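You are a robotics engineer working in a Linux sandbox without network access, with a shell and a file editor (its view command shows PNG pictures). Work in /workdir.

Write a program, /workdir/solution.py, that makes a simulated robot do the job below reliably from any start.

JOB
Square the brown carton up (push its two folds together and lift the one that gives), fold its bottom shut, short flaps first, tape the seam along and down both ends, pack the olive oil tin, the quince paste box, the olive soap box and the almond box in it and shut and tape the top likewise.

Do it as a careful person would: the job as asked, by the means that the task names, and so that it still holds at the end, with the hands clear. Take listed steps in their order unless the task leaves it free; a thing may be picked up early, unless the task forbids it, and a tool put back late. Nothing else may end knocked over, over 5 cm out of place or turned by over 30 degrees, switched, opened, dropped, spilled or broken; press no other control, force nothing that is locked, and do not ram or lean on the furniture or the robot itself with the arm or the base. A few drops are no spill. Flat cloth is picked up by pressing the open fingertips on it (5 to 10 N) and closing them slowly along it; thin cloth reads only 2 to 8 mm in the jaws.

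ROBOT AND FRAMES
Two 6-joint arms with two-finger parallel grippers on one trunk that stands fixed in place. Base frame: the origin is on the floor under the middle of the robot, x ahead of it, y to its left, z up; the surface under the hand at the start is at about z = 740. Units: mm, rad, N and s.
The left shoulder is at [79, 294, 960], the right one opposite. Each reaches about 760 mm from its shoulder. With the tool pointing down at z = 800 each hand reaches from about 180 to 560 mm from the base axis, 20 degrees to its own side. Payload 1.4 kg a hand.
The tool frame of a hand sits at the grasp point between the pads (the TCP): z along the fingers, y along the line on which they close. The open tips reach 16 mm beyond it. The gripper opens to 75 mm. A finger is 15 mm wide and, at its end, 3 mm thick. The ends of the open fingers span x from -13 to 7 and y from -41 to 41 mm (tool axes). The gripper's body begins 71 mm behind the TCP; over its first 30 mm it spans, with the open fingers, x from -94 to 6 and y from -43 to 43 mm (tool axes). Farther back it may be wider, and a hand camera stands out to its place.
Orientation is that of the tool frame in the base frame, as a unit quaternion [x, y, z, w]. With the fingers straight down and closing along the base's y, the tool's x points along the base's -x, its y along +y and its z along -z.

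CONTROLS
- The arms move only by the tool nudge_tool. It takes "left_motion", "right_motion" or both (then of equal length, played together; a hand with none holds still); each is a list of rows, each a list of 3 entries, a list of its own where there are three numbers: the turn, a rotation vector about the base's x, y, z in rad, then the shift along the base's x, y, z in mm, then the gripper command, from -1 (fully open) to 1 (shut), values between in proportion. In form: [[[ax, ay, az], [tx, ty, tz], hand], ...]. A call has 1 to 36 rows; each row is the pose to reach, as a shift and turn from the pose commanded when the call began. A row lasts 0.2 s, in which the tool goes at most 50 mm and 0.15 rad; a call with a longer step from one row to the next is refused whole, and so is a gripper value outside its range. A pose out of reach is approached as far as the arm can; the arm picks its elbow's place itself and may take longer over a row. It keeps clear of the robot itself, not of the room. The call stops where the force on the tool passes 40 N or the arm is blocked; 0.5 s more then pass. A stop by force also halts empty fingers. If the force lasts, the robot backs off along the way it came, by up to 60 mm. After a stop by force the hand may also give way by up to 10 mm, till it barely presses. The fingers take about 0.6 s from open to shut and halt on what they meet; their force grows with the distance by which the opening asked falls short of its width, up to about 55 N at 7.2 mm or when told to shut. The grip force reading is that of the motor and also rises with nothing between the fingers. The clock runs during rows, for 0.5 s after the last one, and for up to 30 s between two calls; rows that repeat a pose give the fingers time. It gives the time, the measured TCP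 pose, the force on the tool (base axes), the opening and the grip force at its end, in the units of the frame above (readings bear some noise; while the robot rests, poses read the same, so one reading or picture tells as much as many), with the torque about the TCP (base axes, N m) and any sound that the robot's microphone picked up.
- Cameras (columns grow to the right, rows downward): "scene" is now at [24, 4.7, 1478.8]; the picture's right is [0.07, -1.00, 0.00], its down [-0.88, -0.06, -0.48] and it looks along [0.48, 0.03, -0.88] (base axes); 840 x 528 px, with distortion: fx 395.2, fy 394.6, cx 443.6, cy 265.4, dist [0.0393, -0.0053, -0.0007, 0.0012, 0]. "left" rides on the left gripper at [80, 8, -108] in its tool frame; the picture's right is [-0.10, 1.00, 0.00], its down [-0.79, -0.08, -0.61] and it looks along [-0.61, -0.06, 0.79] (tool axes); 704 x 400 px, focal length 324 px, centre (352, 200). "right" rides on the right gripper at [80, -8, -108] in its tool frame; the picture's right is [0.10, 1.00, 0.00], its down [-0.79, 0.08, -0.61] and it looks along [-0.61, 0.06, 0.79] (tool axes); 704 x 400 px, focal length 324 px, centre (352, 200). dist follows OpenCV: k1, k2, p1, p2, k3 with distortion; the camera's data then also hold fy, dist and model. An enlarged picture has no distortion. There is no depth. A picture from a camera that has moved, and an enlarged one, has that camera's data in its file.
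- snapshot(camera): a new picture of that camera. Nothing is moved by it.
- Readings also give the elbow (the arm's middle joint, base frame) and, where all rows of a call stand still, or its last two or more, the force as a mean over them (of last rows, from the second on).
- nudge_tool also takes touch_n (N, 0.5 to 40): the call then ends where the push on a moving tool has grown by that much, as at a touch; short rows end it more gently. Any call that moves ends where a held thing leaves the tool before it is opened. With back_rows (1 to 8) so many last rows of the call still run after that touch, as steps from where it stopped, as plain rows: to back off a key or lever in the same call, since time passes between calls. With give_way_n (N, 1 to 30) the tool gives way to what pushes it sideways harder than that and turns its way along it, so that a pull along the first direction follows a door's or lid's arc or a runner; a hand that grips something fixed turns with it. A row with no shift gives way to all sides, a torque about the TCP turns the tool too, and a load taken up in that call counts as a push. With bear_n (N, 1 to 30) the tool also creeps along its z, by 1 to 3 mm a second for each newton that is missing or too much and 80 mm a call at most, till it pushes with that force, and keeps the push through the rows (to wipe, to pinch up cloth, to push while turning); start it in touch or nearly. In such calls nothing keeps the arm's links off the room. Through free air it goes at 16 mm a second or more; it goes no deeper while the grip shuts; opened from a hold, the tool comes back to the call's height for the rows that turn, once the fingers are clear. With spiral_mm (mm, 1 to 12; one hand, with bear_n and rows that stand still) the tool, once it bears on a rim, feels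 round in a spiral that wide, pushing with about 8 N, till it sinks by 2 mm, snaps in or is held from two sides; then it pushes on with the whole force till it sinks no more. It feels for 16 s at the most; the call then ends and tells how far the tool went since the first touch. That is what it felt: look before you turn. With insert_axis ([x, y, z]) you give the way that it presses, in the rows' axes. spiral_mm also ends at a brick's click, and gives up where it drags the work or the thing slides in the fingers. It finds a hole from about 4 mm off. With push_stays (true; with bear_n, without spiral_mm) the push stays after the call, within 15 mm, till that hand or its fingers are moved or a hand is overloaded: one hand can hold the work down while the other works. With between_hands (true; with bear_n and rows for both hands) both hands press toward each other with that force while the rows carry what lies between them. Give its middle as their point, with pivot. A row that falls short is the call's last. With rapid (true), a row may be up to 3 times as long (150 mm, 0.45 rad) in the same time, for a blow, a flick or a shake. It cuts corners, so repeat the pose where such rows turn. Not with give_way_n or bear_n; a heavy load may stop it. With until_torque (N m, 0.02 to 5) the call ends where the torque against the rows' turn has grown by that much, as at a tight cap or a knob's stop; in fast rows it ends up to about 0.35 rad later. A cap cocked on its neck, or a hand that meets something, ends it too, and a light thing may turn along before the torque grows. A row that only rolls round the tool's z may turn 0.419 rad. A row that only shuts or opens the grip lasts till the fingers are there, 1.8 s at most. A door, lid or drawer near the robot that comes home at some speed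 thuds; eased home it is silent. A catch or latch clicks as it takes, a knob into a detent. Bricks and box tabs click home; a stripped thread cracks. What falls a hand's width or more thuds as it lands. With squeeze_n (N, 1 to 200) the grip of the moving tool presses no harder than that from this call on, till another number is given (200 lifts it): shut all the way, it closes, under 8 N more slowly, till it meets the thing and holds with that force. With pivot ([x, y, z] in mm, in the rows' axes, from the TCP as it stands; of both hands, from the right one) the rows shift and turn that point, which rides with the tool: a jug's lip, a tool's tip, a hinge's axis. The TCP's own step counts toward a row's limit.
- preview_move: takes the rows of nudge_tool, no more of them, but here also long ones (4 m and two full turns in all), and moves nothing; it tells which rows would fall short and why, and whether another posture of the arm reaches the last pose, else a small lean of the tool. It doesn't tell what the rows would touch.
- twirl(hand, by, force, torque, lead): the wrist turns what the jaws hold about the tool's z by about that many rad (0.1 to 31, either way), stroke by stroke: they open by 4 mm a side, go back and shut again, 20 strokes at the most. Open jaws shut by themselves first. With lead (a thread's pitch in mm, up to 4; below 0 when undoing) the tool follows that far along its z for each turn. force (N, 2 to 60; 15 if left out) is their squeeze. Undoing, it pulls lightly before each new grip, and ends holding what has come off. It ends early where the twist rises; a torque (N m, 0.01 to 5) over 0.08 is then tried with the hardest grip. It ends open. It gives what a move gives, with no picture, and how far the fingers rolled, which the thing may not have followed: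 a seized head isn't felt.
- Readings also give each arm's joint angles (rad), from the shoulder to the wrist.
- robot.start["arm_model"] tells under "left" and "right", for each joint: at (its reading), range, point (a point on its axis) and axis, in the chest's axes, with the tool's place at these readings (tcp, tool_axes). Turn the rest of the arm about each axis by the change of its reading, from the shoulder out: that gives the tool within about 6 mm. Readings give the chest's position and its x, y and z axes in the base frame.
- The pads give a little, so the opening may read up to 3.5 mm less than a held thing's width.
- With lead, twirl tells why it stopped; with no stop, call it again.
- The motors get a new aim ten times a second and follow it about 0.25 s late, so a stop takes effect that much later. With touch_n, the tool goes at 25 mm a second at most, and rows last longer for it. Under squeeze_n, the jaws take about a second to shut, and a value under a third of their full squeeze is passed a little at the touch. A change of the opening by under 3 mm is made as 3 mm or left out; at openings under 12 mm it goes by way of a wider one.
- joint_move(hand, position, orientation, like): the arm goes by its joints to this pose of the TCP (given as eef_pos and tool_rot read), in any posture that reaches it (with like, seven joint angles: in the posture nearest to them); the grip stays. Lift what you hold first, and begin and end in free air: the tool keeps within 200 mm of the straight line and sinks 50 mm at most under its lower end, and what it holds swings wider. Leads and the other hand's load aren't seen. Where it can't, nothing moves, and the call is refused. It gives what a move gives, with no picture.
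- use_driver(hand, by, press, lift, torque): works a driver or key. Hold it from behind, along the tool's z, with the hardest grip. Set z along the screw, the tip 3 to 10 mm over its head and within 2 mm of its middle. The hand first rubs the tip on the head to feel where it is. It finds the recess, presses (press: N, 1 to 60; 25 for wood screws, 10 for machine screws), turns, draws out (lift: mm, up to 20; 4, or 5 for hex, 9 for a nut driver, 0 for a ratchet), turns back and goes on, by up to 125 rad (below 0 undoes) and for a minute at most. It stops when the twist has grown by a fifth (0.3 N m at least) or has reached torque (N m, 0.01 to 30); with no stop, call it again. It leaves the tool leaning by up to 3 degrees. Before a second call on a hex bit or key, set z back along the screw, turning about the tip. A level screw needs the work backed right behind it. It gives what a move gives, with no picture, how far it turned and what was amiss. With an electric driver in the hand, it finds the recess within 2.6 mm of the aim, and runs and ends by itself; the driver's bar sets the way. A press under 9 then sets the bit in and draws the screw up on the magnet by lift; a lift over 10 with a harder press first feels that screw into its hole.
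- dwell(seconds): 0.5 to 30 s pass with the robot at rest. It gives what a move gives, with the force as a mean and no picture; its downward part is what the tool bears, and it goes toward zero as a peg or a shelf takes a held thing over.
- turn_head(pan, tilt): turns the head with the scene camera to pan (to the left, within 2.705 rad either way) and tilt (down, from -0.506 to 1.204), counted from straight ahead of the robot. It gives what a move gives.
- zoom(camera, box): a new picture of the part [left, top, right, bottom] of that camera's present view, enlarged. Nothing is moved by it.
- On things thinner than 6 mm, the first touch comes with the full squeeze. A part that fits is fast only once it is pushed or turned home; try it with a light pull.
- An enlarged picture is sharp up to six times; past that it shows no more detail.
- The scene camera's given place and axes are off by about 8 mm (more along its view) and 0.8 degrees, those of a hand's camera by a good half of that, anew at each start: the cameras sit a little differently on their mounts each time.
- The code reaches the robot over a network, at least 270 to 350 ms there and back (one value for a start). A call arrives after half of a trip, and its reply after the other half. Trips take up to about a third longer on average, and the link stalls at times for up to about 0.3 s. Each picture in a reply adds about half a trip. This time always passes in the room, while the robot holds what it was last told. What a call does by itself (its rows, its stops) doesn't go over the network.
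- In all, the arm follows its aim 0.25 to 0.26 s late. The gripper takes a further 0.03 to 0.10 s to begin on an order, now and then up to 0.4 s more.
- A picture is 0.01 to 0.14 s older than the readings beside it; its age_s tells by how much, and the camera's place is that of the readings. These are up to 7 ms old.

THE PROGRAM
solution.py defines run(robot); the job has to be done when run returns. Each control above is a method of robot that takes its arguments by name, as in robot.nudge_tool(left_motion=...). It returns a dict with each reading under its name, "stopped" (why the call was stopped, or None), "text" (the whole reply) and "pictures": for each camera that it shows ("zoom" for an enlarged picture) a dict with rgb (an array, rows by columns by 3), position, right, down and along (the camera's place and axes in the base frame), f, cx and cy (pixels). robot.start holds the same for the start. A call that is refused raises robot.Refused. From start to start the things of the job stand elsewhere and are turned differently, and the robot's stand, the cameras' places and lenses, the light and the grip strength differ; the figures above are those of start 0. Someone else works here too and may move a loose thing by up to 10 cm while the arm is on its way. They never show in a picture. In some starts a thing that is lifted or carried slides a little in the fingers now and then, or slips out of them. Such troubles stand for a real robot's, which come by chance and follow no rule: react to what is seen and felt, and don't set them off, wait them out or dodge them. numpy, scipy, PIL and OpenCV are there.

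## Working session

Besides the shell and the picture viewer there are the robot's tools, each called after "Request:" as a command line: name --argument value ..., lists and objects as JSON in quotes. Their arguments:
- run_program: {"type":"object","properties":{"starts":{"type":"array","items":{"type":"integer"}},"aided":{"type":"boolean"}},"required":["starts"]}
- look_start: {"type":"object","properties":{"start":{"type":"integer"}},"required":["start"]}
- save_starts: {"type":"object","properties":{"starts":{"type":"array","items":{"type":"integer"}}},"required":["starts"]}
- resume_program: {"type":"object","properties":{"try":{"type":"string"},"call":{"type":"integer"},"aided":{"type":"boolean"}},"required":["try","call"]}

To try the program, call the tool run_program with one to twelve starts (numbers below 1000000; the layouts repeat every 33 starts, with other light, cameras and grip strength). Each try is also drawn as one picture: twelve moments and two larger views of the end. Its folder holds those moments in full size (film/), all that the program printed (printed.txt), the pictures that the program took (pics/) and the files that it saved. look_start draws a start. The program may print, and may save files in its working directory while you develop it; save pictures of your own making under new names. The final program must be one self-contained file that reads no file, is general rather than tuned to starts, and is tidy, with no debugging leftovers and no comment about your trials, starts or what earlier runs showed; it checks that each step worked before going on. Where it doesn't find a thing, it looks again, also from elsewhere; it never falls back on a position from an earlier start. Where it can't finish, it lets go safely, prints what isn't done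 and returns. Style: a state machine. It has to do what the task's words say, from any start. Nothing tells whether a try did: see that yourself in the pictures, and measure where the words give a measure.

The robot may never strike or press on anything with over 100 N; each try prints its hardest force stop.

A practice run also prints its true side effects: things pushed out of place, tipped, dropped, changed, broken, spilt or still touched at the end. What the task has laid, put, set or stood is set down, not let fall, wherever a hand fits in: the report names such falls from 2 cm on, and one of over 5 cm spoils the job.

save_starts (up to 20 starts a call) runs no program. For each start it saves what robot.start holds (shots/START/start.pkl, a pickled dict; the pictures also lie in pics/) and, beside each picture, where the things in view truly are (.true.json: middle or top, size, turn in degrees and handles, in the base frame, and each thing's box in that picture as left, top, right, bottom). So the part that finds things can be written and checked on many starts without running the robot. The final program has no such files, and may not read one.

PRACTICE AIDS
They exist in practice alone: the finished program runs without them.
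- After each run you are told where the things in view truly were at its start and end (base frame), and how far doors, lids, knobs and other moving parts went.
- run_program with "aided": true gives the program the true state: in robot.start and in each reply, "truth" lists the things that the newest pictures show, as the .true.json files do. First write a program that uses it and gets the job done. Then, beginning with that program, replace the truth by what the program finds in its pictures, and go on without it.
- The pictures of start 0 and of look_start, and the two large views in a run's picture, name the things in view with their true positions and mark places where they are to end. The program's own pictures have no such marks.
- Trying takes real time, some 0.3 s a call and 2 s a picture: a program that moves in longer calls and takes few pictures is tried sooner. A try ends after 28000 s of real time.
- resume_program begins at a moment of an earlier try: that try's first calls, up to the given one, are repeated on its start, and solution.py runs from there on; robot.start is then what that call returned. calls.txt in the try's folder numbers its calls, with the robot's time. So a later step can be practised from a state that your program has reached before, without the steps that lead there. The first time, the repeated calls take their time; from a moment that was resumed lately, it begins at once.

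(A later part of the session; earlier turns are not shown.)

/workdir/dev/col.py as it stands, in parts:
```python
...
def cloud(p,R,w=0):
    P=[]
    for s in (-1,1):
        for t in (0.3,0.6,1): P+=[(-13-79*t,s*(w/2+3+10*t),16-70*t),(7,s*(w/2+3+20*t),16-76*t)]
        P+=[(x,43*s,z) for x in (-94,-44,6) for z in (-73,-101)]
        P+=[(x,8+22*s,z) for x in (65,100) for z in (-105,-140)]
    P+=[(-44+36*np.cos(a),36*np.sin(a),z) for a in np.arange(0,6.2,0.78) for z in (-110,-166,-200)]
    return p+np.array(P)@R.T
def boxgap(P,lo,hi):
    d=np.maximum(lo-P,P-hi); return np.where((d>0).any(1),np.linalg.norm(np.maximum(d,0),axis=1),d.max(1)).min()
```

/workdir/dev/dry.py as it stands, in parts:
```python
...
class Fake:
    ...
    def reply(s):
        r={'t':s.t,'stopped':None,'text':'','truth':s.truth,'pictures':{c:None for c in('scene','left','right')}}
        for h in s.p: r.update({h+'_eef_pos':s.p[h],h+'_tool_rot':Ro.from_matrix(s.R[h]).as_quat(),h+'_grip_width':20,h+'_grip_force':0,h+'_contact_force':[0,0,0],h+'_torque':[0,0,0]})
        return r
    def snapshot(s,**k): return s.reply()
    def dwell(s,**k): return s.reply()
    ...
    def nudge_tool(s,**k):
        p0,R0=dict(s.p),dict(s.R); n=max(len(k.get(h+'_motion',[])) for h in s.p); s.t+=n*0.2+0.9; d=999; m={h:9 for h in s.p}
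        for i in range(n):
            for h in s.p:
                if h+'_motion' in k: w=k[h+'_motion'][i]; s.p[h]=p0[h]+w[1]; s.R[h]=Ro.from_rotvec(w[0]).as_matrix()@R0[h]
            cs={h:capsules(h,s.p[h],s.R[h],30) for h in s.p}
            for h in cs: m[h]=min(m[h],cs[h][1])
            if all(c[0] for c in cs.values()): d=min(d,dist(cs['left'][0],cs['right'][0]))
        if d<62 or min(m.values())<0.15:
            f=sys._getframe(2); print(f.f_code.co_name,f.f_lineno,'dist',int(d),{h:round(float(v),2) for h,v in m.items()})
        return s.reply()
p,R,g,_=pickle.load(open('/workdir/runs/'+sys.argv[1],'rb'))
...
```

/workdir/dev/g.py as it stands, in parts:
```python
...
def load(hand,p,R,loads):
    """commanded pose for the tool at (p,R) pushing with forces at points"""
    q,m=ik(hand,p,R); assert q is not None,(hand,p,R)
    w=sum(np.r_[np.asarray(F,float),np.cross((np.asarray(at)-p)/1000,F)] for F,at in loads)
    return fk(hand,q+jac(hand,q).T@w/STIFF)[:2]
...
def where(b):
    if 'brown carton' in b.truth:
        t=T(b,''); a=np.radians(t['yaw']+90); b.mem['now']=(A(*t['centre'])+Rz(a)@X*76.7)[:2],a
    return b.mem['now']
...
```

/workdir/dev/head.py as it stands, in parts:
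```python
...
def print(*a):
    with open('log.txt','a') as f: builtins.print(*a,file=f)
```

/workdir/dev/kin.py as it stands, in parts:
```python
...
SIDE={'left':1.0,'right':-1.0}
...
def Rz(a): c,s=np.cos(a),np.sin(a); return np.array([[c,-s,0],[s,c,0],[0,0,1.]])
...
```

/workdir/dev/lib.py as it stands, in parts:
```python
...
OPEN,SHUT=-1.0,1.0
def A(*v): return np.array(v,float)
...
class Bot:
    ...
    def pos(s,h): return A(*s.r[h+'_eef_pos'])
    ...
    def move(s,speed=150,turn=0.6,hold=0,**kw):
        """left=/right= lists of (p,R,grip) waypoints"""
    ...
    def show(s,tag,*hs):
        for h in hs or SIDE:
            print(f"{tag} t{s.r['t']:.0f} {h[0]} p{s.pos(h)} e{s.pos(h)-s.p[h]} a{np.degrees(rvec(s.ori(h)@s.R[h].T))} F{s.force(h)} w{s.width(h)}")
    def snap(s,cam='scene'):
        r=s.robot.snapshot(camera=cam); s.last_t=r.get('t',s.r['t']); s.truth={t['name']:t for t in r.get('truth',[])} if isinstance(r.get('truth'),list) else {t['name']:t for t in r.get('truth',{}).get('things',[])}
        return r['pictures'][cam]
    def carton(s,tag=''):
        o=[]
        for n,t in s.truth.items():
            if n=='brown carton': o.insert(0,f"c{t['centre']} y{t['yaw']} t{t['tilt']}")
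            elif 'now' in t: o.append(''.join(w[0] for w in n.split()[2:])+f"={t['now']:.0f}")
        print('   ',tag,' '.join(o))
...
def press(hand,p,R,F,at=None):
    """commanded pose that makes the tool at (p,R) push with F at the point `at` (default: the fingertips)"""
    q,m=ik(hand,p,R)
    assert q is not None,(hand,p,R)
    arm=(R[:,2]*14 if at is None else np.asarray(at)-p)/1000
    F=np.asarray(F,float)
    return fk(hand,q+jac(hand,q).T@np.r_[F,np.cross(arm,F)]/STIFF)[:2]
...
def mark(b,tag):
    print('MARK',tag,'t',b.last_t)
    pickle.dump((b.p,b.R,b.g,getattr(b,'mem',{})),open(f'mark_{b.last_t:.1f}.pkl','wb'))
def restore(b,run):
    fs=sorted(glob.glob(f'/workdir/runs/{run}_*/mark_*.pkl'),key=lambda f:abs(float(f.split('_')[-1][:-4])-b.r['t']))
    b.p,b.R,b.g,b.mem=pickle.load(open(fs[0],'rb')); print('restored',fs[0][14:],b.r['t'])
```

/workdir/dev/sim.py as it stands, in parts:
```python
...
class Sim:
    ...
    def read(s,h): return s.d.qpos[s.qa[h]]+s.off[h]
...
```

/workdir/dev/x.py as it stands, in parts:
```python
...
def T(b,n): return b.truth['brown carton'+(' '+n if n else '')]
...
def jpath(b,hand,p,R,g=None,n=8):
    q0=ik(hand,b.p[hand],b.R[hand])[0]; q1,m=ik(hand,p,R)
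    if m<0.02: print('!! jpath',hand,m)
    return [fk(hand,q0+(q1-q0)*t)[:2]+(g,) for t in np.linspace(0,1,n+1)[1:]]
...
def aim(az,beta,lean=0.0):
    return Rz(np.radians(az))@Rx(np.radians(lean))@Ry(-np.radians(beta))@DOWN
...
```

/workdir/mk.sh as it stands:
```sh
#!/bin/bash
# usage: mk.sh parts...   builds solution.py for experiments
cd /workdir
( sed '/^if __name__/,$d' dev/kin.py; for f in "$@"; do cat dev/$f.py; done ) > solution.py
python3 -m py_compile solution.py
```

```bash
cd /workdir; ./lg 60 | cut -c1-130; ./cm 12 4 270 80 600 310 1.3
```

```text
/workdir/runs/073_start24
restored 072_start24/mark_320.8.pkl 321.1
beside t328 l p[323.2 -10.  864.7] e[-0.6  2.6  3.2] a[-0.2  0.4 -0.2] F[-1.4  1.8  1.4] w60.4
beside t328 r p[ 536.2 -167.2  871.7] e[ 4.3 -1.1  8.5] a[ 0.2  0.  -0.5] F[-5.8  1.7 -0.1] w0.0
clamp t330 l p[327.1 -12.7 866.3] e[ -6.9  20.4 -12.5] a[5.  1.5 0.9] F[-6.9  6.3  0.5] w60.4
clamp t330 r p[ 532.2 -161.3  872.6] e[ 33.2 -17.    6.7] a[-1.1 -8.5 -1.4] F[ 6.  -4.   0.2] w0.0
    clamp c[393.0, -142.0, 866.0] y-36.0 t90 rw=87 lw=87 rbf=93 ltf=0 lbf=94 fbf=90 bbf=90 bw=93 ftf=1
    lifted c[385.0, -59.0, 868.0] y-76.0 t75 rw=87 lw=87 lbf=94 rbf=93 fbf=90 bbf=90 bw=93 ftf=1
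    half c[381.0, -63.0, 865.0] y-74.0 t72 rw=87 lw=87 lbf=94 rbf=93 bbf=90 fbf=90 bw=93 ftf=1
    turned c[381.0, -64.0, 868.0] y-73.0 t70 rw=87 lw=87 rbf=93 lbf=94 ltf=0 bbf=90 fbf=90 bw=93 ftf=1
turned t340 l p[423.6  78.1 908.5] e[-0.4 12.8 -5.2] a[2.6 2.1 1.8] F[-4.6  5.9  0. ] w60.4
turned t340 r p[ 479.9 -165.3  908.9] e[ 23.5 -22.9  -4.1] a[-2.9 -1.9 -4.7] F[ 4.  -5.7 -1.5] w0.0
    free c[372.0, -58.0, 866.0] y-79.0 t90 lw=87 lbf=94 rw=87 ltf=0 rbf=93 fbf=90 ftf=1 bbf=90 bw=93
MARK side t 345.6
```

View /workdir/m.png

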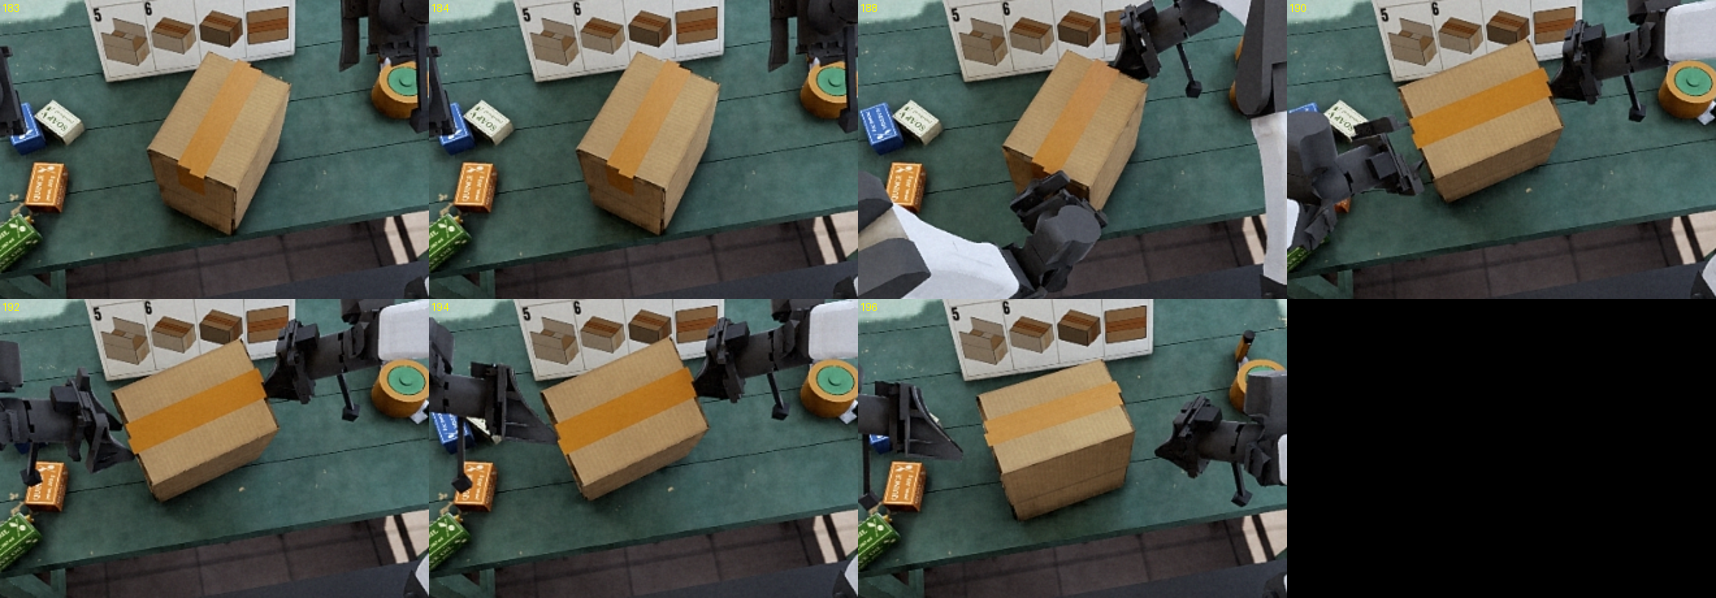

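```bash
cd /workdir; cat >> dev/g.py <<'E'
def clamp(h,c,yaw,F=0.0,gap=0.0,lift=0.0,back=0.0):
    Yw=Rz(yaw); s=SIDE[h]; k=np.clip((np.degrees(yaw)-15)/38,0,1)
    R=Yw@(aim(-90+20*(1-k),62) if h=='left' else aim(55-25*k-back*0.2,62,17*k-back*0.1*k))
    t=c+Yw@(A(0,s*(113.5+gap),0)+back*(A(0,0.2,0.7) if h=='left' else A(-1,0,0.4)))
    return press(h,t-R@A(-6,0,16),R,Yw@A(0,-s*F,lift))+(SHUT,)
def tumble(b,c,yaw,c1,yaw1,rho,F=6):
    """a quarter turn about the long axis"""
    x0,z0,zup,x1,z1={0:(-55,863,930,-3,873),90:(-36,795,856,-24,830)}[rho]
    P0=A(*c,z0)+Rz(yaw)@X*x0; P1=A(*c1,z1)+Rz(yaw1)@X*x1; bias={h:0 for h in SIDE}
    def pose(u,z,*k):
        P=P0+(P1-P0)*u; return (A(P[0],P[1],z),yaw+(yaw1-yaw)*u)+k
    def both(*ps): return {h:[(lambda w:(w[0]-bias[h],)+w[1:])(clamp(h,*p)) for p in ps] for h in SIDE}
    b.move(**{h:jpath(b,h,*clamp(h,*pose(0,z0,0,25,0,90))) for h in SIDE})
    b.move(**both(pose(0,z0,0,18,0,15),pose(0,z0,0,10)),speed=100,hold=1); b.show('beside')
    bias={h:b.pos(h)-b.p[h] for h in SIDE}
    b.move(**both(pose(0,z0,0,0),pose(0,z0,F)),speed=60,hold=1); b.show('clamp'); b.snap(); b.carton('clamp')
    for us in ((0.25,0.5),(0.75,1)):
        b.move(**both(*[pose(u,z0+(zup-z0)*u,F,0,0.5) for u in us]),speed=60,turn=0.4,hold=1); b.snap(); b.carton('lifted'); b.show('lifted')
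    b.move(**both(pose(1,z1-8,F)),speed=50,hold=1); b.snap(); b.carton('down')
    b.move(**both(pose(1,z1),pose(1,z1,0,20),pose(1,z1,0,25,0,90)),speed=80,hold=1); b.snap(); b.carton('free')
E
cat > dev/e2.py <<'E'
def run(robot):
    b=Bot(robot); restore(b,'072'); b.snap(); c,yaw=where(b)
    tumble(b,c,yaw,A(465,-45),np.radians(15),0); mark(b,'side')
    c,yaw=A(465,-45),np.radians(15)
    if 'brown carton' in b.truth:
        if abs(T(b,'')['tilt']-180)>10: return
        c=A(*T(b,'')['centre'][:2]); yaw=np.radians(T(b,'')['yaw']+90)
    tumble(b,c,yaw,A(450,-20),np.radians(5),90); mark(b,'up')
E
./mk.sh head lib x g e2; python3 dev/dry.py 072_start24/mark_320.8.pkl
```

```text
tumble 543 dist 151 {'left': 0.58, 'right': 0.15}
MARK side 20
tumble 547 dist 180 {'left': 0.59, 'right': 0.14}
MARK up 35
t 35.4
```

Request:
resume_program --try "072_start24" --call 144 --aided true

```text
start 24: the program ran to its end; ended at 342 s after 13 calls; force stops 0; side effects: none; picture: runs/074_start24/film.png
truly, at the start (base frame, mm): brown carton middle [476.0, -173.0, 742.0], turned -91.0 degrees; olive oil tin middle [433.0, 90.0, 759.0], turned -55.0 degrees; brown carton inside top [431.0, -172.0, 818.0], turned -91.0 degrees; quince paste box middle [453.0, 250.0, 756.0], turned -12.0 degrees; olive soap box middle [578.0, 66.0, 755.0], turned 79.0 degrees; almond box middle [581.0, 227.0, 759.0], turned -165.0 degrees; brown carton left bottom flap middle [391.0, -136.0, 748.0], turned to 0.0 degrees (shut 90.0, open 0.0); brown carton front bottom flap middle [387.0, -171.0, 742.0], turned to 0.0 degrees (shut 90.0, open 0.0); brown carton left wall middle [476.0, -137.0, 748.0], turned to 2.0 degrees (shut 90.0, open 0.0); brown carton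 back bottom flap middle [385.0, -321.0, 751.0], turned to 0.0 degrees (shut 90.0, open 0.0); brown carton back wall middle [474.0, -322.0, 751.0], turned to 178.0 degrees (shut 90.0, open 0.0); brown carton left top flap middle [561.0, -138.0, 748.0], turned to 0.0 degrees (shut 90.0, open 0.0); brown carton front top flap middle [565.0, -174.0, 742.0], turned to 0.0 degrees (shut 90.0, open 0.0); brown carton back top flap middle [563.0, -323.0, 751.0], turned to 0.0 degrees (shut 90.0, open 0.0); green tape gun middle [520.0, -512.0, 769.0], turned 15.0 degrees
truly, at the end (base frame, mm): brown carton middle [378.0, -135.0, 866.0], turned -37.0 degrees; olive oil tin middle [346.0, 324.0, 759.0], turned -56.0 degrees; brown carton inside top [424.0, -74.0, 911.0], turned -37.0 degrees; quince paste box middle [453.0, 250.0, 756.0], turned -12.0 degrees; olive soap box middle [601.0, 222.0, 755.0], turned 41.0 degrees; almond box middle [595.0, 291.0, 759.0], turned -165.0 degrees; brown carton right bottom flap middle [486.0, -119.0, 911.0], turned to 93.0 degrees (shut 90.0, open 0.0); brown carton right wall middle [516.0, -143.0, 866.0], turned to 87.4 degrees (shut 90.0, open 0.0); brown carton front bottom flap middle [401.0, -105.0, 917.0], turned to 90.4 degrees (shut 90.0, open 0.0); brown carton left wall middle [338.0, -8.0, 866.0], turned to 87.4 degrees (shut 90.0, open 0.0); brown carton left bottom flap middle [367.0, -32.0, 910.0], turned to 94.3 degrees (shut 90.0, open 0.0); brown carton front top flap middle [378.0, -135.0, 778.0], turned to 1.0 degrees (shut 90.0, open 0.0); brown carton right top flap middle [516.0, -144.0, 782.0], turned to 0.1 degrees (shut 90.0, open 0.0); brown carton back wall middle [476.0, -17.0, 866.0], turned to 92.6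 degrees (shut 90.0, open 0.0); brown carton back bottom flap middle [453.0, -47.0, 917.0], turned to 90.4 degrees (shut 90.0, open 0.0); brown carton left top flap middle [338.0, -8.0, 782.0], turned to 0.0 degrees (shut 90.0, open 0.0)
truly, parts that move: brown carton left bottom flap turns from 90 (shut) to 0 (open) degrees: 0 at the start, 0 to 94.3 on the way, 94.3 at the end; brown carton front bottom flap turns from 90 (shut) to 0 (open) degrees: 0 at the start, 0 to 90.4 on the way, 90.4 at the end; brown carton left wall turns from 90 (shut) to 0 (open) degrees: 2 at the start, 2 to 87.4 on the way, 87.4 at the end; brown carton back bottom flap turns from 90 (shut) to 0 (open) degrees: 0 at the start, 0 to 90.4 on the way, 90.4 at the end; brown carton back wall turns from 90 (shut) to 0 (open) degrees: 178 at the start, 92.6 to 178 on the way, 92.6 at the end; brown carton left top flap turns from 90 (shut) to 0 (open) degrees: 0 at the start, 0 to 0 on the way, 0 at the end; brown carton front top flap turns from 90 (shut) to 0 (open) degrees: 0 at the start, 0 to 1.5 on the way, 1 at the end; brown carton back top flap turns from 90 (shut) to 0 (open) degrees: 0 at the start, -0.3 to 0.1 on the way, 0.1 at the end
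```

```bash
cd /workdir; ./lg 60 | cut -c1-110; ./cm 10 5 270 80 600 310 1.1
```

```text
/workdir/runs/074_start24
restored 072_start24/mark_320.8.pkl 321.1
  >> ["left hand out of reach, approached as far as the arm can: row 4 (row 4: the arm would meet the robot's 
beside t327 l p[274.4 -39.9 897.4] e[-14.    8.8  32.2] a[-0.9 -0.2 -0.1] F[-0.9  0.2  1.9] w0.0
beside t327 r p[ 495.4 -246.8  885.5] e[ -8.4 -29.8  20.4] a[ 0.1 -3.  -6.4] F[-5.   2.8 -0.2] w0.0
  >> ["left hand out of reach, approached as far as the arm can: row 1 (row 1: the arm would meet the robot's 
clamp t328 l p[274.4 -39.8 897.3] e[-51.5  36.9  37.7] a[ 4.8  3.1 -1.8] F[-0.6 -0.1  0.5] w0.0
clamp t328 r p[ 497.4 -238.7  878.6] e[ 17.8 -71.3  30.5] a[ -1.8 -11.1  -6.9] F[-0.8  0.7  0.8] w0.0
    clamp c[391.0, -147.0, 866.0] y-35.0 t90 lw=87 rw=87 lbf=94 rbf=93 ltf=0 fbf=90 ftf=2 bbf=90 bw=93 btf=-0
    lifted c[391.0, -147.0, 866.0] y-35.0 t90 lw=87 rw=87 lbf=94 rbf=93 fbf=90 ltf=0 bbf=90 bw=93 ftf=2 btf=-0
lifted t332 l p[329.4  27.6 930.3] e[-52.8  38.6  29.6] a[ 6.   2.4 -1.6] F[-0.2 -1.2 -1.7] w0.0
lifted t332 r p[ 499.8 -215.9  909.6] e[ 18.7 -71.   25.2] a[ -2.  -10.1  -7.5] F[ 1.9 -1.7 -0.9] w0.0
    lifted c[391.0, -146.0, 866.0] y-35.0 t90 rbf=93 rw=87 fbf=90 bbf=90 lbf=94 lw=87 bw=93 ftf=2 ltf=0 btf=-0
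lifted t335 l p[385.3  86.4 955.9] e[-53.   38.   34.1] a[ 6.1  0.4 -1.4] F[-1.  -0.8  0. ] w0.0
lifted t335 r p[ 494.9 -186.4  946.5] e[ 17.4 -69.4  27.2] a[ -0.7 -10.1  -6.7] F[ 0.1 -0.1 -1. ] w0.0
    down c[378.0, -135.0, 866.0] y-37.0 t90 rw=87 rbf=93 lw=87 lbf=94 fbf=90 bw=93 bbf=90 ltf=0 ftf=1 btf=0
    free c[378.0, -135.0, 866.0] y-37.0 t90 rbf=93 rw=87 fbf=90 lw=87 lbf=94 ftf=1 bw=93 bbf=90 ltf=0 btf=0
MARK side t 341.3
```

View /workdir/m.png

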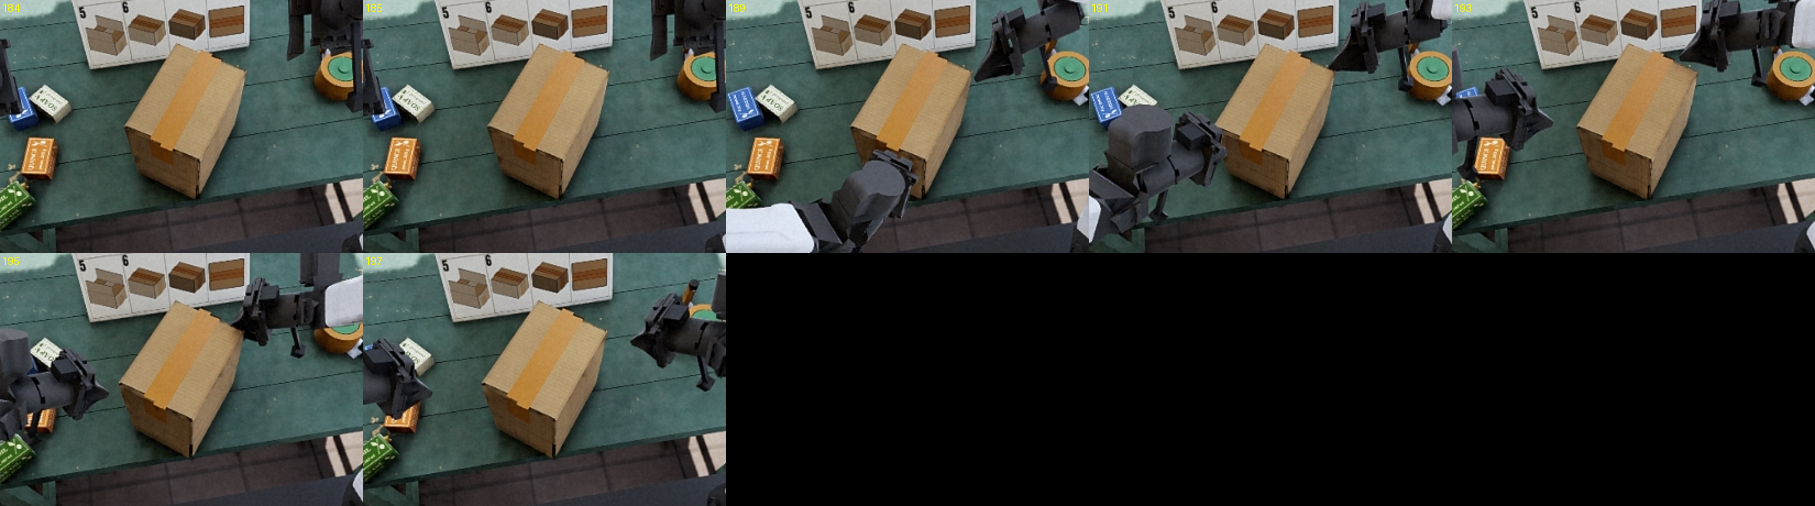

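```bash
cd /workdir; python3 - <<'E'
s=open('dev/g.py').read()
s=s.replace("aim(-90+20*(1-k),62) if h=='left'","aim(-80-40*k,62) if h=='left'")
open('dev/g.py','w').write(s)
s=open('dev/dry.py').read()
s=s.replace("d=999; m=","d=999; base=999; low=999; m=").replace("            if all(c[0]","            for h in s.p:\n                P=cloud(s.p[h],s.R[h],30); base=min(base,boxgap(P,A(-200,-450,800),A(170,450,860))); low=min(low,P[np.linalg.norm(P-s.p[h],axis=1)>60,2].min()-740)\n            if all(c[0]")
s=s.replace("if d<62 or","if base<30 or low<15 or d<50 or").replace("'dist',int(d),","'dist',int(d),'base',int(base),'low',int(low),")
open('dev/dry.py','w').write(s)
E
grep -o "would meet[^)]*" runs/074_start24/log.txt | head -2; ./mk.sh head lib x g e2; python3 dev/dry.py 072_start24/mark_320.8.pkl
```

```text
would meet the robot's body; short by 6.0 mm and 0.0 rad
would meet the robot's body; short by 10.0 mm and 0.0 rad
tumble 541 dist 213 base 29 low 83 {'left': 0.47, 'right': 0.18}
tumble 543 dist 143 base 49 low 83 {'left': 0.54, 'right': 0.15}
MARK side 20
tumble 543 dist 160 base 137 low 13 {'left': 0.56, 'right': 0.47}
tumble 547 dist 184 base 19 low 49 {'left': 0.56, 'right': 0.14}
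MARK up 35
t 35.39999999999999
```

```bash
cd /workdir; sed -i "s/else A(-1,0,0.4)))$/else A(-0.8*k,-0.2*(1-k),0.8-0.35*k)))/; s/aim(55-25\*k-back\*0.2,62,17\*k-back\*0.1\*k)/aim(55-25*k-back*0.15*k,60,17*k-back*0.1*k)/" dev/g.py; ./mk.sh head lib x g e2; python3 dev/dry.py 072_start24/mark_320.8.pkl
```

```text
tumble 541 dist 213 base 29 low 86 {'left': 0.47, 'right': 0.18}
tumble 543 dist 142 base 49 low 86 {'left': 0.54, 'right': 0.14}
MARK side 19
MARK up 34
t 34.199999999999996
```

Request:
resume_program --try "072_start24" --call 144 --aided true

```text
start 24: the program ran to its end; ended at 360 s after 25 calls; force stops 0; side effects: none; picture: runs/075_start24/film.png
truly, at the start (base frame, mm): brown carton middle [476.0, -173.0, 742.0], turned -91.0 degrees; olive oil tin middle [433.0, 90.0, 759.0], turned -55.0 degrees; brown carton inside top [431.0, -172.0, 818.0], turned -91.0 degrees; quince paste box middle [453.0, 250.0, 756.0], turned -12.0 degrees; olive soap box middle [578.0, 66.0, 755.0], turned 79.0 degrees; almond box middle [581.0, 227.0, 759.0], turned -165.0 degrees; brown carton left bottom flap middle [391.0, -136.0, 748.0], turned to 0.0 degrees (shut 90.0, open 0.0); brown carton front bottom flap middle [387.0, -171.0, 742.0], turned to 0.0 degrees (shut 90.0, open 0.0); brown carton left wall middle [476.0, -137.0, 748.0], turned to 2.0 degrees (shut 90.0, open 0.0); brown carton back bottom flap middle [385.0, -321.0, 751.0], turned to 0.0 degrees (shut 90.0, open 0.0); brown carton back wall middle [474.0, -322.0, 751.0], turned to 178.0 degrees (shut 90.0, open 0.0); brown carton left top flap middle [561.0, -138.0, 748.0], turned to 0.0 degrees (shut 90.0, open 0.0); brown carton front top flap middle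 [565.0, -174.0, 742.0], turned to 0.0 degrees (shut 90.0, open 0.0); brown carton back top flap middle [563.0, -323.0, 751.0], turned to 0.0 degrees (shut 90.0, open 0.0); green tape gun middle [520.0, -512.0, 769.0], turned 15.0 degrees
truly, at the end (base frame, mm): brown carton middle [541.0, -17.0, 792.0], turned -89.0 degrees; olive oil tin middle [346.0, 324.0, 759.0], turned -56.0 degrees; quince paste box middle [453.0, 250.0, 756.0], turned -12.0 degrees; olive soap box middle [601.0, 222.0, 755.0], turned 41.0 degrees; almond box middle [595.0, 291.0, 759.0], turned -165.0 degrees; brown carton right top flap middle [466.0, -133.0, 877.0], turned to 0.1 degrees (shut 90.0, open 0.0); brown carton left top flap middle [462.0, 90.0, 877.0], turned to -0.0 degrees (shut 90.0, open 0.0); brown carton right wall middle [466.0, -133.0, 792.0], turned to 87.4 degrees (shut 90.0, open 0.0); brown carton left wall middle [462.0, 90.0, 792.0], turned to 87.4 degrees (shut 90.0, open 0.0); brown carton back top flap middle [388.0, -26.0, 881.0], turned to 1.2 degrees (shut 90.0, open 0.0); brown carton right bottom flap middle [464.0, -95.0, 747.0], turned to 91.8 degrees (shut 90.0, open 0.0); brown carton left bottom flap middle [464.0, 52.0, 747.0], turned to 92.4 degrees (shut 90.0, open 0.0); brown carton back wall middle [387.0, -26.0, 792.0], turned to 92.6 degrees (shut 90.0, open 0.0); brown carton front top flap middle [540.0, -17.0, 881.0], turned to 1.2 degrees (shut 90.0, open 0.0); brown carton back bottom flap middle [425.0, -26.0, 742.0], turned to 90.3 degrees (shut 90.0, open 0.0); brown carton front bottom flap middle [502.0, -18.0, 742.0], turned to 90.4 degrees (shut 90.0, open 0.0)
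truly, parts that move: brown carton left bottom flap turns from 90 (shut) to 0 (open) degrees: 0 at the start, 0 to 94.3 on the way, 92.4 at the end; brown carton front bottom flap turns from 90 (shut) to 0 (open) degrees: 0 at the start, 0 to 90.4 on the way, 90.4 at the end; brown carton left wall turns from 90 (shut) to 0 (open) degrees: 2 at the start, 2 to 87.4 on the way, 87.4 at the end; brown carton back bottom flap turns from 90 (shut) to 0 (open) degrees: 0 at the start, 0 to 90.4 on the way, 90.3 at the end; brown carton back wall turns from 90 (shut) to 0 (open) degrees: 178 at the start, 92.6 to 178 on the way, 92.6 at the end; brown carton left top flap turns from 90 (shut) to 0 (open) degrees: 0 at the start, 0 to 0 on the way, -0 at the end; brown carton front top flap turns from 90 (shut) to 0 (open) degrees: 0 at the start, 0 to 1.5 on the way, 1.2 at the end; brown carton back top flap turns from 90 (shut) to 0 (open) degrees: 0 at the start, -0.3 to 1.2 on the way, 1.2 at the end
```

```bash
cd /workdir; ./lg 60 | cut -c1-110; ./cm 10 5 270 80 600 310 1.1
```

```text
/workdir/runs/075_start24
restored 072_start24/mark_320.8.pkl 321.1
beside t328 l p[292.6 -39.6 865.8] e[-2.5  3.4  0.6] a[ 0.4  0.7 -0.1] F[-2.   1.6  1.1] w0.0
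beside t328 r p[ 507.8 -216.   875.2] e[3.8 0.9 9.5] a[ 0.6 -0.1 -0.7] F[-4.7  1.9 -0.2] w0.0
clamp t330 l p[306.9 -50.  867.5] e[-24.1  12.2 -26.9] a[ 4.3  6.  -2.6] F[-6.5  4.6  0.5] w0.0
clamp t330 r p[ 493.9 -211.2  856.6] e[ 27.  -13.5  -3.3] a[-0.7 -6.5 -0.9] F[ 6.8 -4.8 -2. ] w0.0
    clamp c[391.0, -146.0, 869.0] y-35.0 t91 lw=87 rw=87 ltf=0 lbf=94 rbf=93 fbf=90 ftf=2 bbf=90 bw=93 btf=-0
    lifted c[418.0, -98.0, 909.0] y-53.0 t108 lw=87 rw=87 ltf=0 lbf=94 rbf=93 fbf=90 ftf=2 bbf=90 bw=93 btf=-0
lifted t333 l p[362.8  16.1 897.5] e[-17.4  13.2 -30.8] a[3.5 6.5 0.1] F[-3.7  4.2 -1.8] w0.0
lifted t333 r p[ 493.5 -195.2  893.4] e[ 25.  -19.9  -2.5] a[-2.7 -4.7 -1.9] F[ 5.8 -6.2 -1. ] w0.0
    lifted c[458.0, -48.0, 895.0] y-78.0 t180 rw=87 rbf=92 lw=87 ftf=2 rtf=0 fbf=90 lbf=93 ltf=-0 bbf=90 bw=93
lifted t336 l p[427.9  57.4 954.4] e[-1.9  0.   3.3] a[-0.1  0.2 -0.3] F[-2.4 -0.5 -1. ] w0.0
lifted t336 r p[ 472.4 -147.3  931. ] e[ 6.9 -0.2  0.1] a[-0.5  0.4 -0.6] F[ 3.2 -0.5  0.3] w0.0
    down c[459.0, -48.0, 895.0] y-78.0 t180 lw=87 rw=87 rbf=92 lbf=93 fbf=90 ltf=-0 rtf=0 ftf=2 bbf=90 bw=93
    free c[459.0, -48.0, 895.0] y-78.0 t180 rw=87 lw=87 ltf=-0 rtf=0 rbf=92 lbf=93 fbf=90 ftf=2 bbf=90 bw=93
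MARK side t 342.3
beside t347 l p[390.9  83.  800.2] e[-0.9  2.   3. ] a[-0.3  0.3 -0.5] F[-1.2  1.1  1.4] w0.0
beside t347 r p[ 450.1 -191.1  809.4] e[ 7.2  0.7 11.6] a[ 1.  -0.9  0.4] F[ 0.9 -0.3  0.3] w0.0
clamp t349 l p[396.   67.9 800.5] e[ -2.3  16.6 -11.6] a[2.6 3.  2.5] F[-1.5  5.8  3.1] w0.0
clamp t349 r p[ 437.4 -178.1  797.1] e[ 21.  -17.3   6.3] a[-2.6 -2.7 -3.7] F[-0.1 -5.2  2.7] w0.0
    clamp c[457.0, -43.0, 895.0] y-79.0 t180 lw=87 rtf=0 rw=87 ltf=-0 lbf=93 rbf=92 btf=1 bw=93 bbf=90 fbf=90 
    lifted c[490.0, -25.0, 903.0] y-83.0 t162 rtf=0 lw=87 ltf=-0 rw=87 lbf=93 rbf=92 btf=1 bw=93 bbf=90 ftf=2
lifted t352 l p[403.1  85.8 824.7] e[ -1.8  16.5 -17.2] a[3.1 3.  3.5] F[-1.3  4.1 -1.6] w0.0
lifted t352 r p[ 430.6 -162.4  823.4] e[ 16.7 -17.8  -1.2] a[-2.1 -0.9 -3.8] F[ 2.3 -5.9 -1.5] w0.0
    lifted c[528.0, -12.0, 793.0] y-88.0 t85 rtf=0 ltf=-0 rw=87 lw=87 rbf=92 lbf=92 btf=1 bw=93 bbf=90 ftf=1 f
lifted t354 l p[411.3 102.7 854.2] e[  1.   15.4 -15.5] a[2.9 2.5 3. ] F[-0.2  3.7 -2.7] w0.0
lifted t354 r p[ 425.6 -145.8  854. ] e[ 15.5 -17.5  -3.1] a[-1.7 -0.2 -3.7] F[ 2.6 -5.3 -2.6] w0.0
    down c[541.0, -17.0, 792.0] y-89.0 t90 rw=87 ltf=-0 lw=87 rtf=0 rbf=92 lbf=92 bw=93 btf=1 bbf=90 fbf=90 ft
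    free c[541.0, -17.0, 792.0] y-89.0 t90 rtf=0 ltf=-0 rw=87 lw=87 btf=1 rbf=92 lbf=92 bw=93 ftf=1 bbf=90 fbf
MARK up t 359.3
```

View /workdir/m.png

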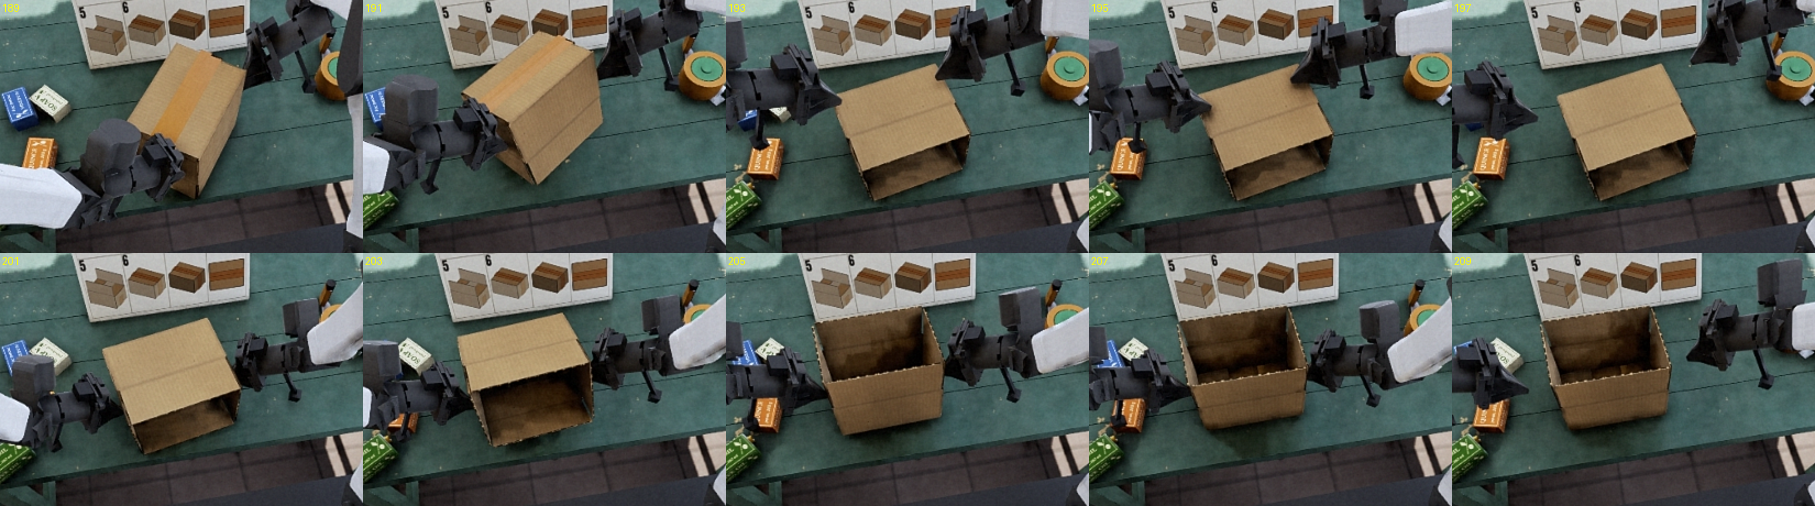

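```bash
cd /workdir; python3 - <<'E'
import json,glob,numpy as np
n=0
for i in range(33):
    d={}
    for f in glob.glob(f'shots/{i}/pics/*.true.json'):
        t=json.load(open(f)); t=t if isinstance(t,list) else t['things']
        d.update({x['name']:x for x in t})
    o=[]
    for k in ('olive oil tin','quince paste box','olive soap box','almond box'):
        if k not in d: o.append(k[:7]+' ?'); continue
        x=d[k]; c=np.array(x['centre'][:2]); v=c-[60,300]; r=np.hypot(*v); rel=(x['yaw']-np.degrees(np.arctan2(v[1],v[0]))+90)%180-90
        o.append(f"({c[0]:.0f},{c[1]:.0f}) {r:.0f}/{np.hypot(*(c-[60,-300])):.0f} {rel:4.0f}"+('*' if r>480 else ' '))
    print(i,' | '.join(o))
print(d['almond box'],d['olive oil tin'])
E
```

```text
0 (370,119) 359/521   73  | (375,277) 316/657   43  | (511,151) 475/638   14  | (498,296) 438/740   67 
1 (690,-1) 698/697  -86* | (633,166) 588/739   13* | (511,106) 491/607  -17* | (580,0) 600/600   36*
2 (391,-94) 515/390   67* | (549,97) 529/630   44* | (603,-84) 665/584   44* | (680,38) 673/706   48*
3 (487,156) 451/625   52  | (422,323) 363/721   -4  | (668,104) 639/730   26* | (673,267) 614/835  -59*
4 (398,-88) 515/399  -51* | (445,65) 451/531   19  | (560,125) 530/656  -40* | (325,64) 355/450  -41 
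5 (428,35) 453/498  -65  | (406,204) 359/611   42  | (597,14) 608/622   41* | (547,192) 499/692   12*
6 (333,13) 396/415  -87  | (383,190) 341/587   65  | (544,19) 560/580  -73* | (563,131) 531/662   34*
7 (524,6) 549/556   58* | (373,-42) 464/406  -39  | (651,128) 616/730  -86* | (461,166) 423/615   38 
8 (454,86) 448/552   74  | (375,231) 322/617   68  | (620,61) 609/666   -9* | (635,278) 575/815   -7*
9 (346,-20) 429/400  -61  | (399,157) 368/569  -26  | (507,-50) 568/512  -80* | (582,115) 554/667  -39*
10 (327,-34) 428/377  -19  | (420,84) 420/526   34  | (444,-45) 516/461   80* | (645,124) 611/722   28*
11 (465,112) 447/578   41  | (529,317) 469/775  -60  | (742,58) 724/770   78* | (602,164) 559/713    7*
12 (365,-101) 504/364   71* | (520,137) 488/634   70* | (679,-47) 710/669   34* | (658,96) 632/717  -17*
13 (421,-42) 497/444   30* | (428,132) 405/567  -31  | (635,111) 605/707  -47* | (619,-86) 679/599  -31*
14 (264,101) 285/450  -50  | (455,331) 396/744  -39  | (545,126) 515/646  -41* | (352,225) 301/601  -85 
15 (472,95) 460/571  -79  | (337,92) 346/480  -21  | (465,252) 408/685   28  | (669,17) 672/687    9*
16 (441,41) 461/511  -44  | (452,245) 396/671   11  | (577,193) 528/714   68* | (715,23) 711/730   69*
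17 (617,110) 589/692   -5* | (430,83) 429/533   13  | (545,-17) 579/562   -8* | (625,-142) 717/587  -28*
18 (395,156) 365/566    3  | (441,341) 383/746  -83  | (638,110) 608/709   49* | (631,262) 572/801   -0*
19 (370,86) 377/495   34  | (456,183) 413/625   18  | (496,20) 518/541  -18* | (610,126) 577/696   89*
20 (436,326) 377/730   35  | (487,105) 469/589   42  | (334,181) 299/554  -50  | (703,215) 649/824  -60*
21 (393,-3) 450/446   50  | (425,149) 395/579  -20  | (530,-22) 570/546  -52* | (621,23) 626/647  -68*
22 (455,107) 440/567   88  | (678,207) 625/799  -75* | (604,51) 598/647   41* | (562,264) 503/755  -80*
23 (471,26) 494/525   34* | (391,143) 366/553  -13  | (508,217) 456/684   -8  | (696,103) 666/753   33*
24 (433,90) 428/540  -26  | (453,250) 396/676   -5  | (578,66) 568/634  -77* | (581,227) 526/741   23*
25 (456,-47) 527/470   52* | (482,89) 472/574   -1  | (626,33) 626/657   36* | (609,210) 556/749   57*
26 (529,148) 493/649   41* | (401,300) 341/690   -3  | (661,112) 630/729    6* | (633,335) 574/855  -19*
27 (359,3) 421/426  -55  | (402,192) 359/599  -48  | (584,-6) 607/601  -87* | (535,148) 499/653   27*
28 (428,60) 439/515   42  | (437,215) 386/638  -55  | (676,-3) 686/684   85* | (568,41) 570/612  -38*
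29 (375,-9) 441/429   -5  | (562,-27) 599/571   60* | (279,102) 295/458   40  | (502,142) 469/625   32 
30 (492,117) 469/600   31  | (454,220) 402/652    0  | (687,134) 649/763  -37* | (700,265) 641/854   68*
31 (415,60) 429/506   42  | (341,201) 298/574  -36  | (557,66) 549/617  -58* | (579,193) 530/716  -58*
32 (464,-78) 553/461  -25* | (546,96) 527/627  -34* | (573,-81) 639/558  -80* | (676,-72) 720/657   33*
{'name': 'almond box', 'centre': [676.0, -72.0, 759.0], 'size': [88.0, 54.0, 38.0], 'yaw': 2.0, 'tilt': 0, 'foot_top_z': [740.0, 778.0], 'box': [65, 300, 131, 353]} {'name': 'olive oil tin', 'centre': [464.0, -78.0, 759.0], 'size': [123.0, 55.0, 38.0], 'yaw': 112.0, 'tilt': 0, 'foot_top_z': [740.0, 778.0], 'box': [0, 195, 62, 265]}
```

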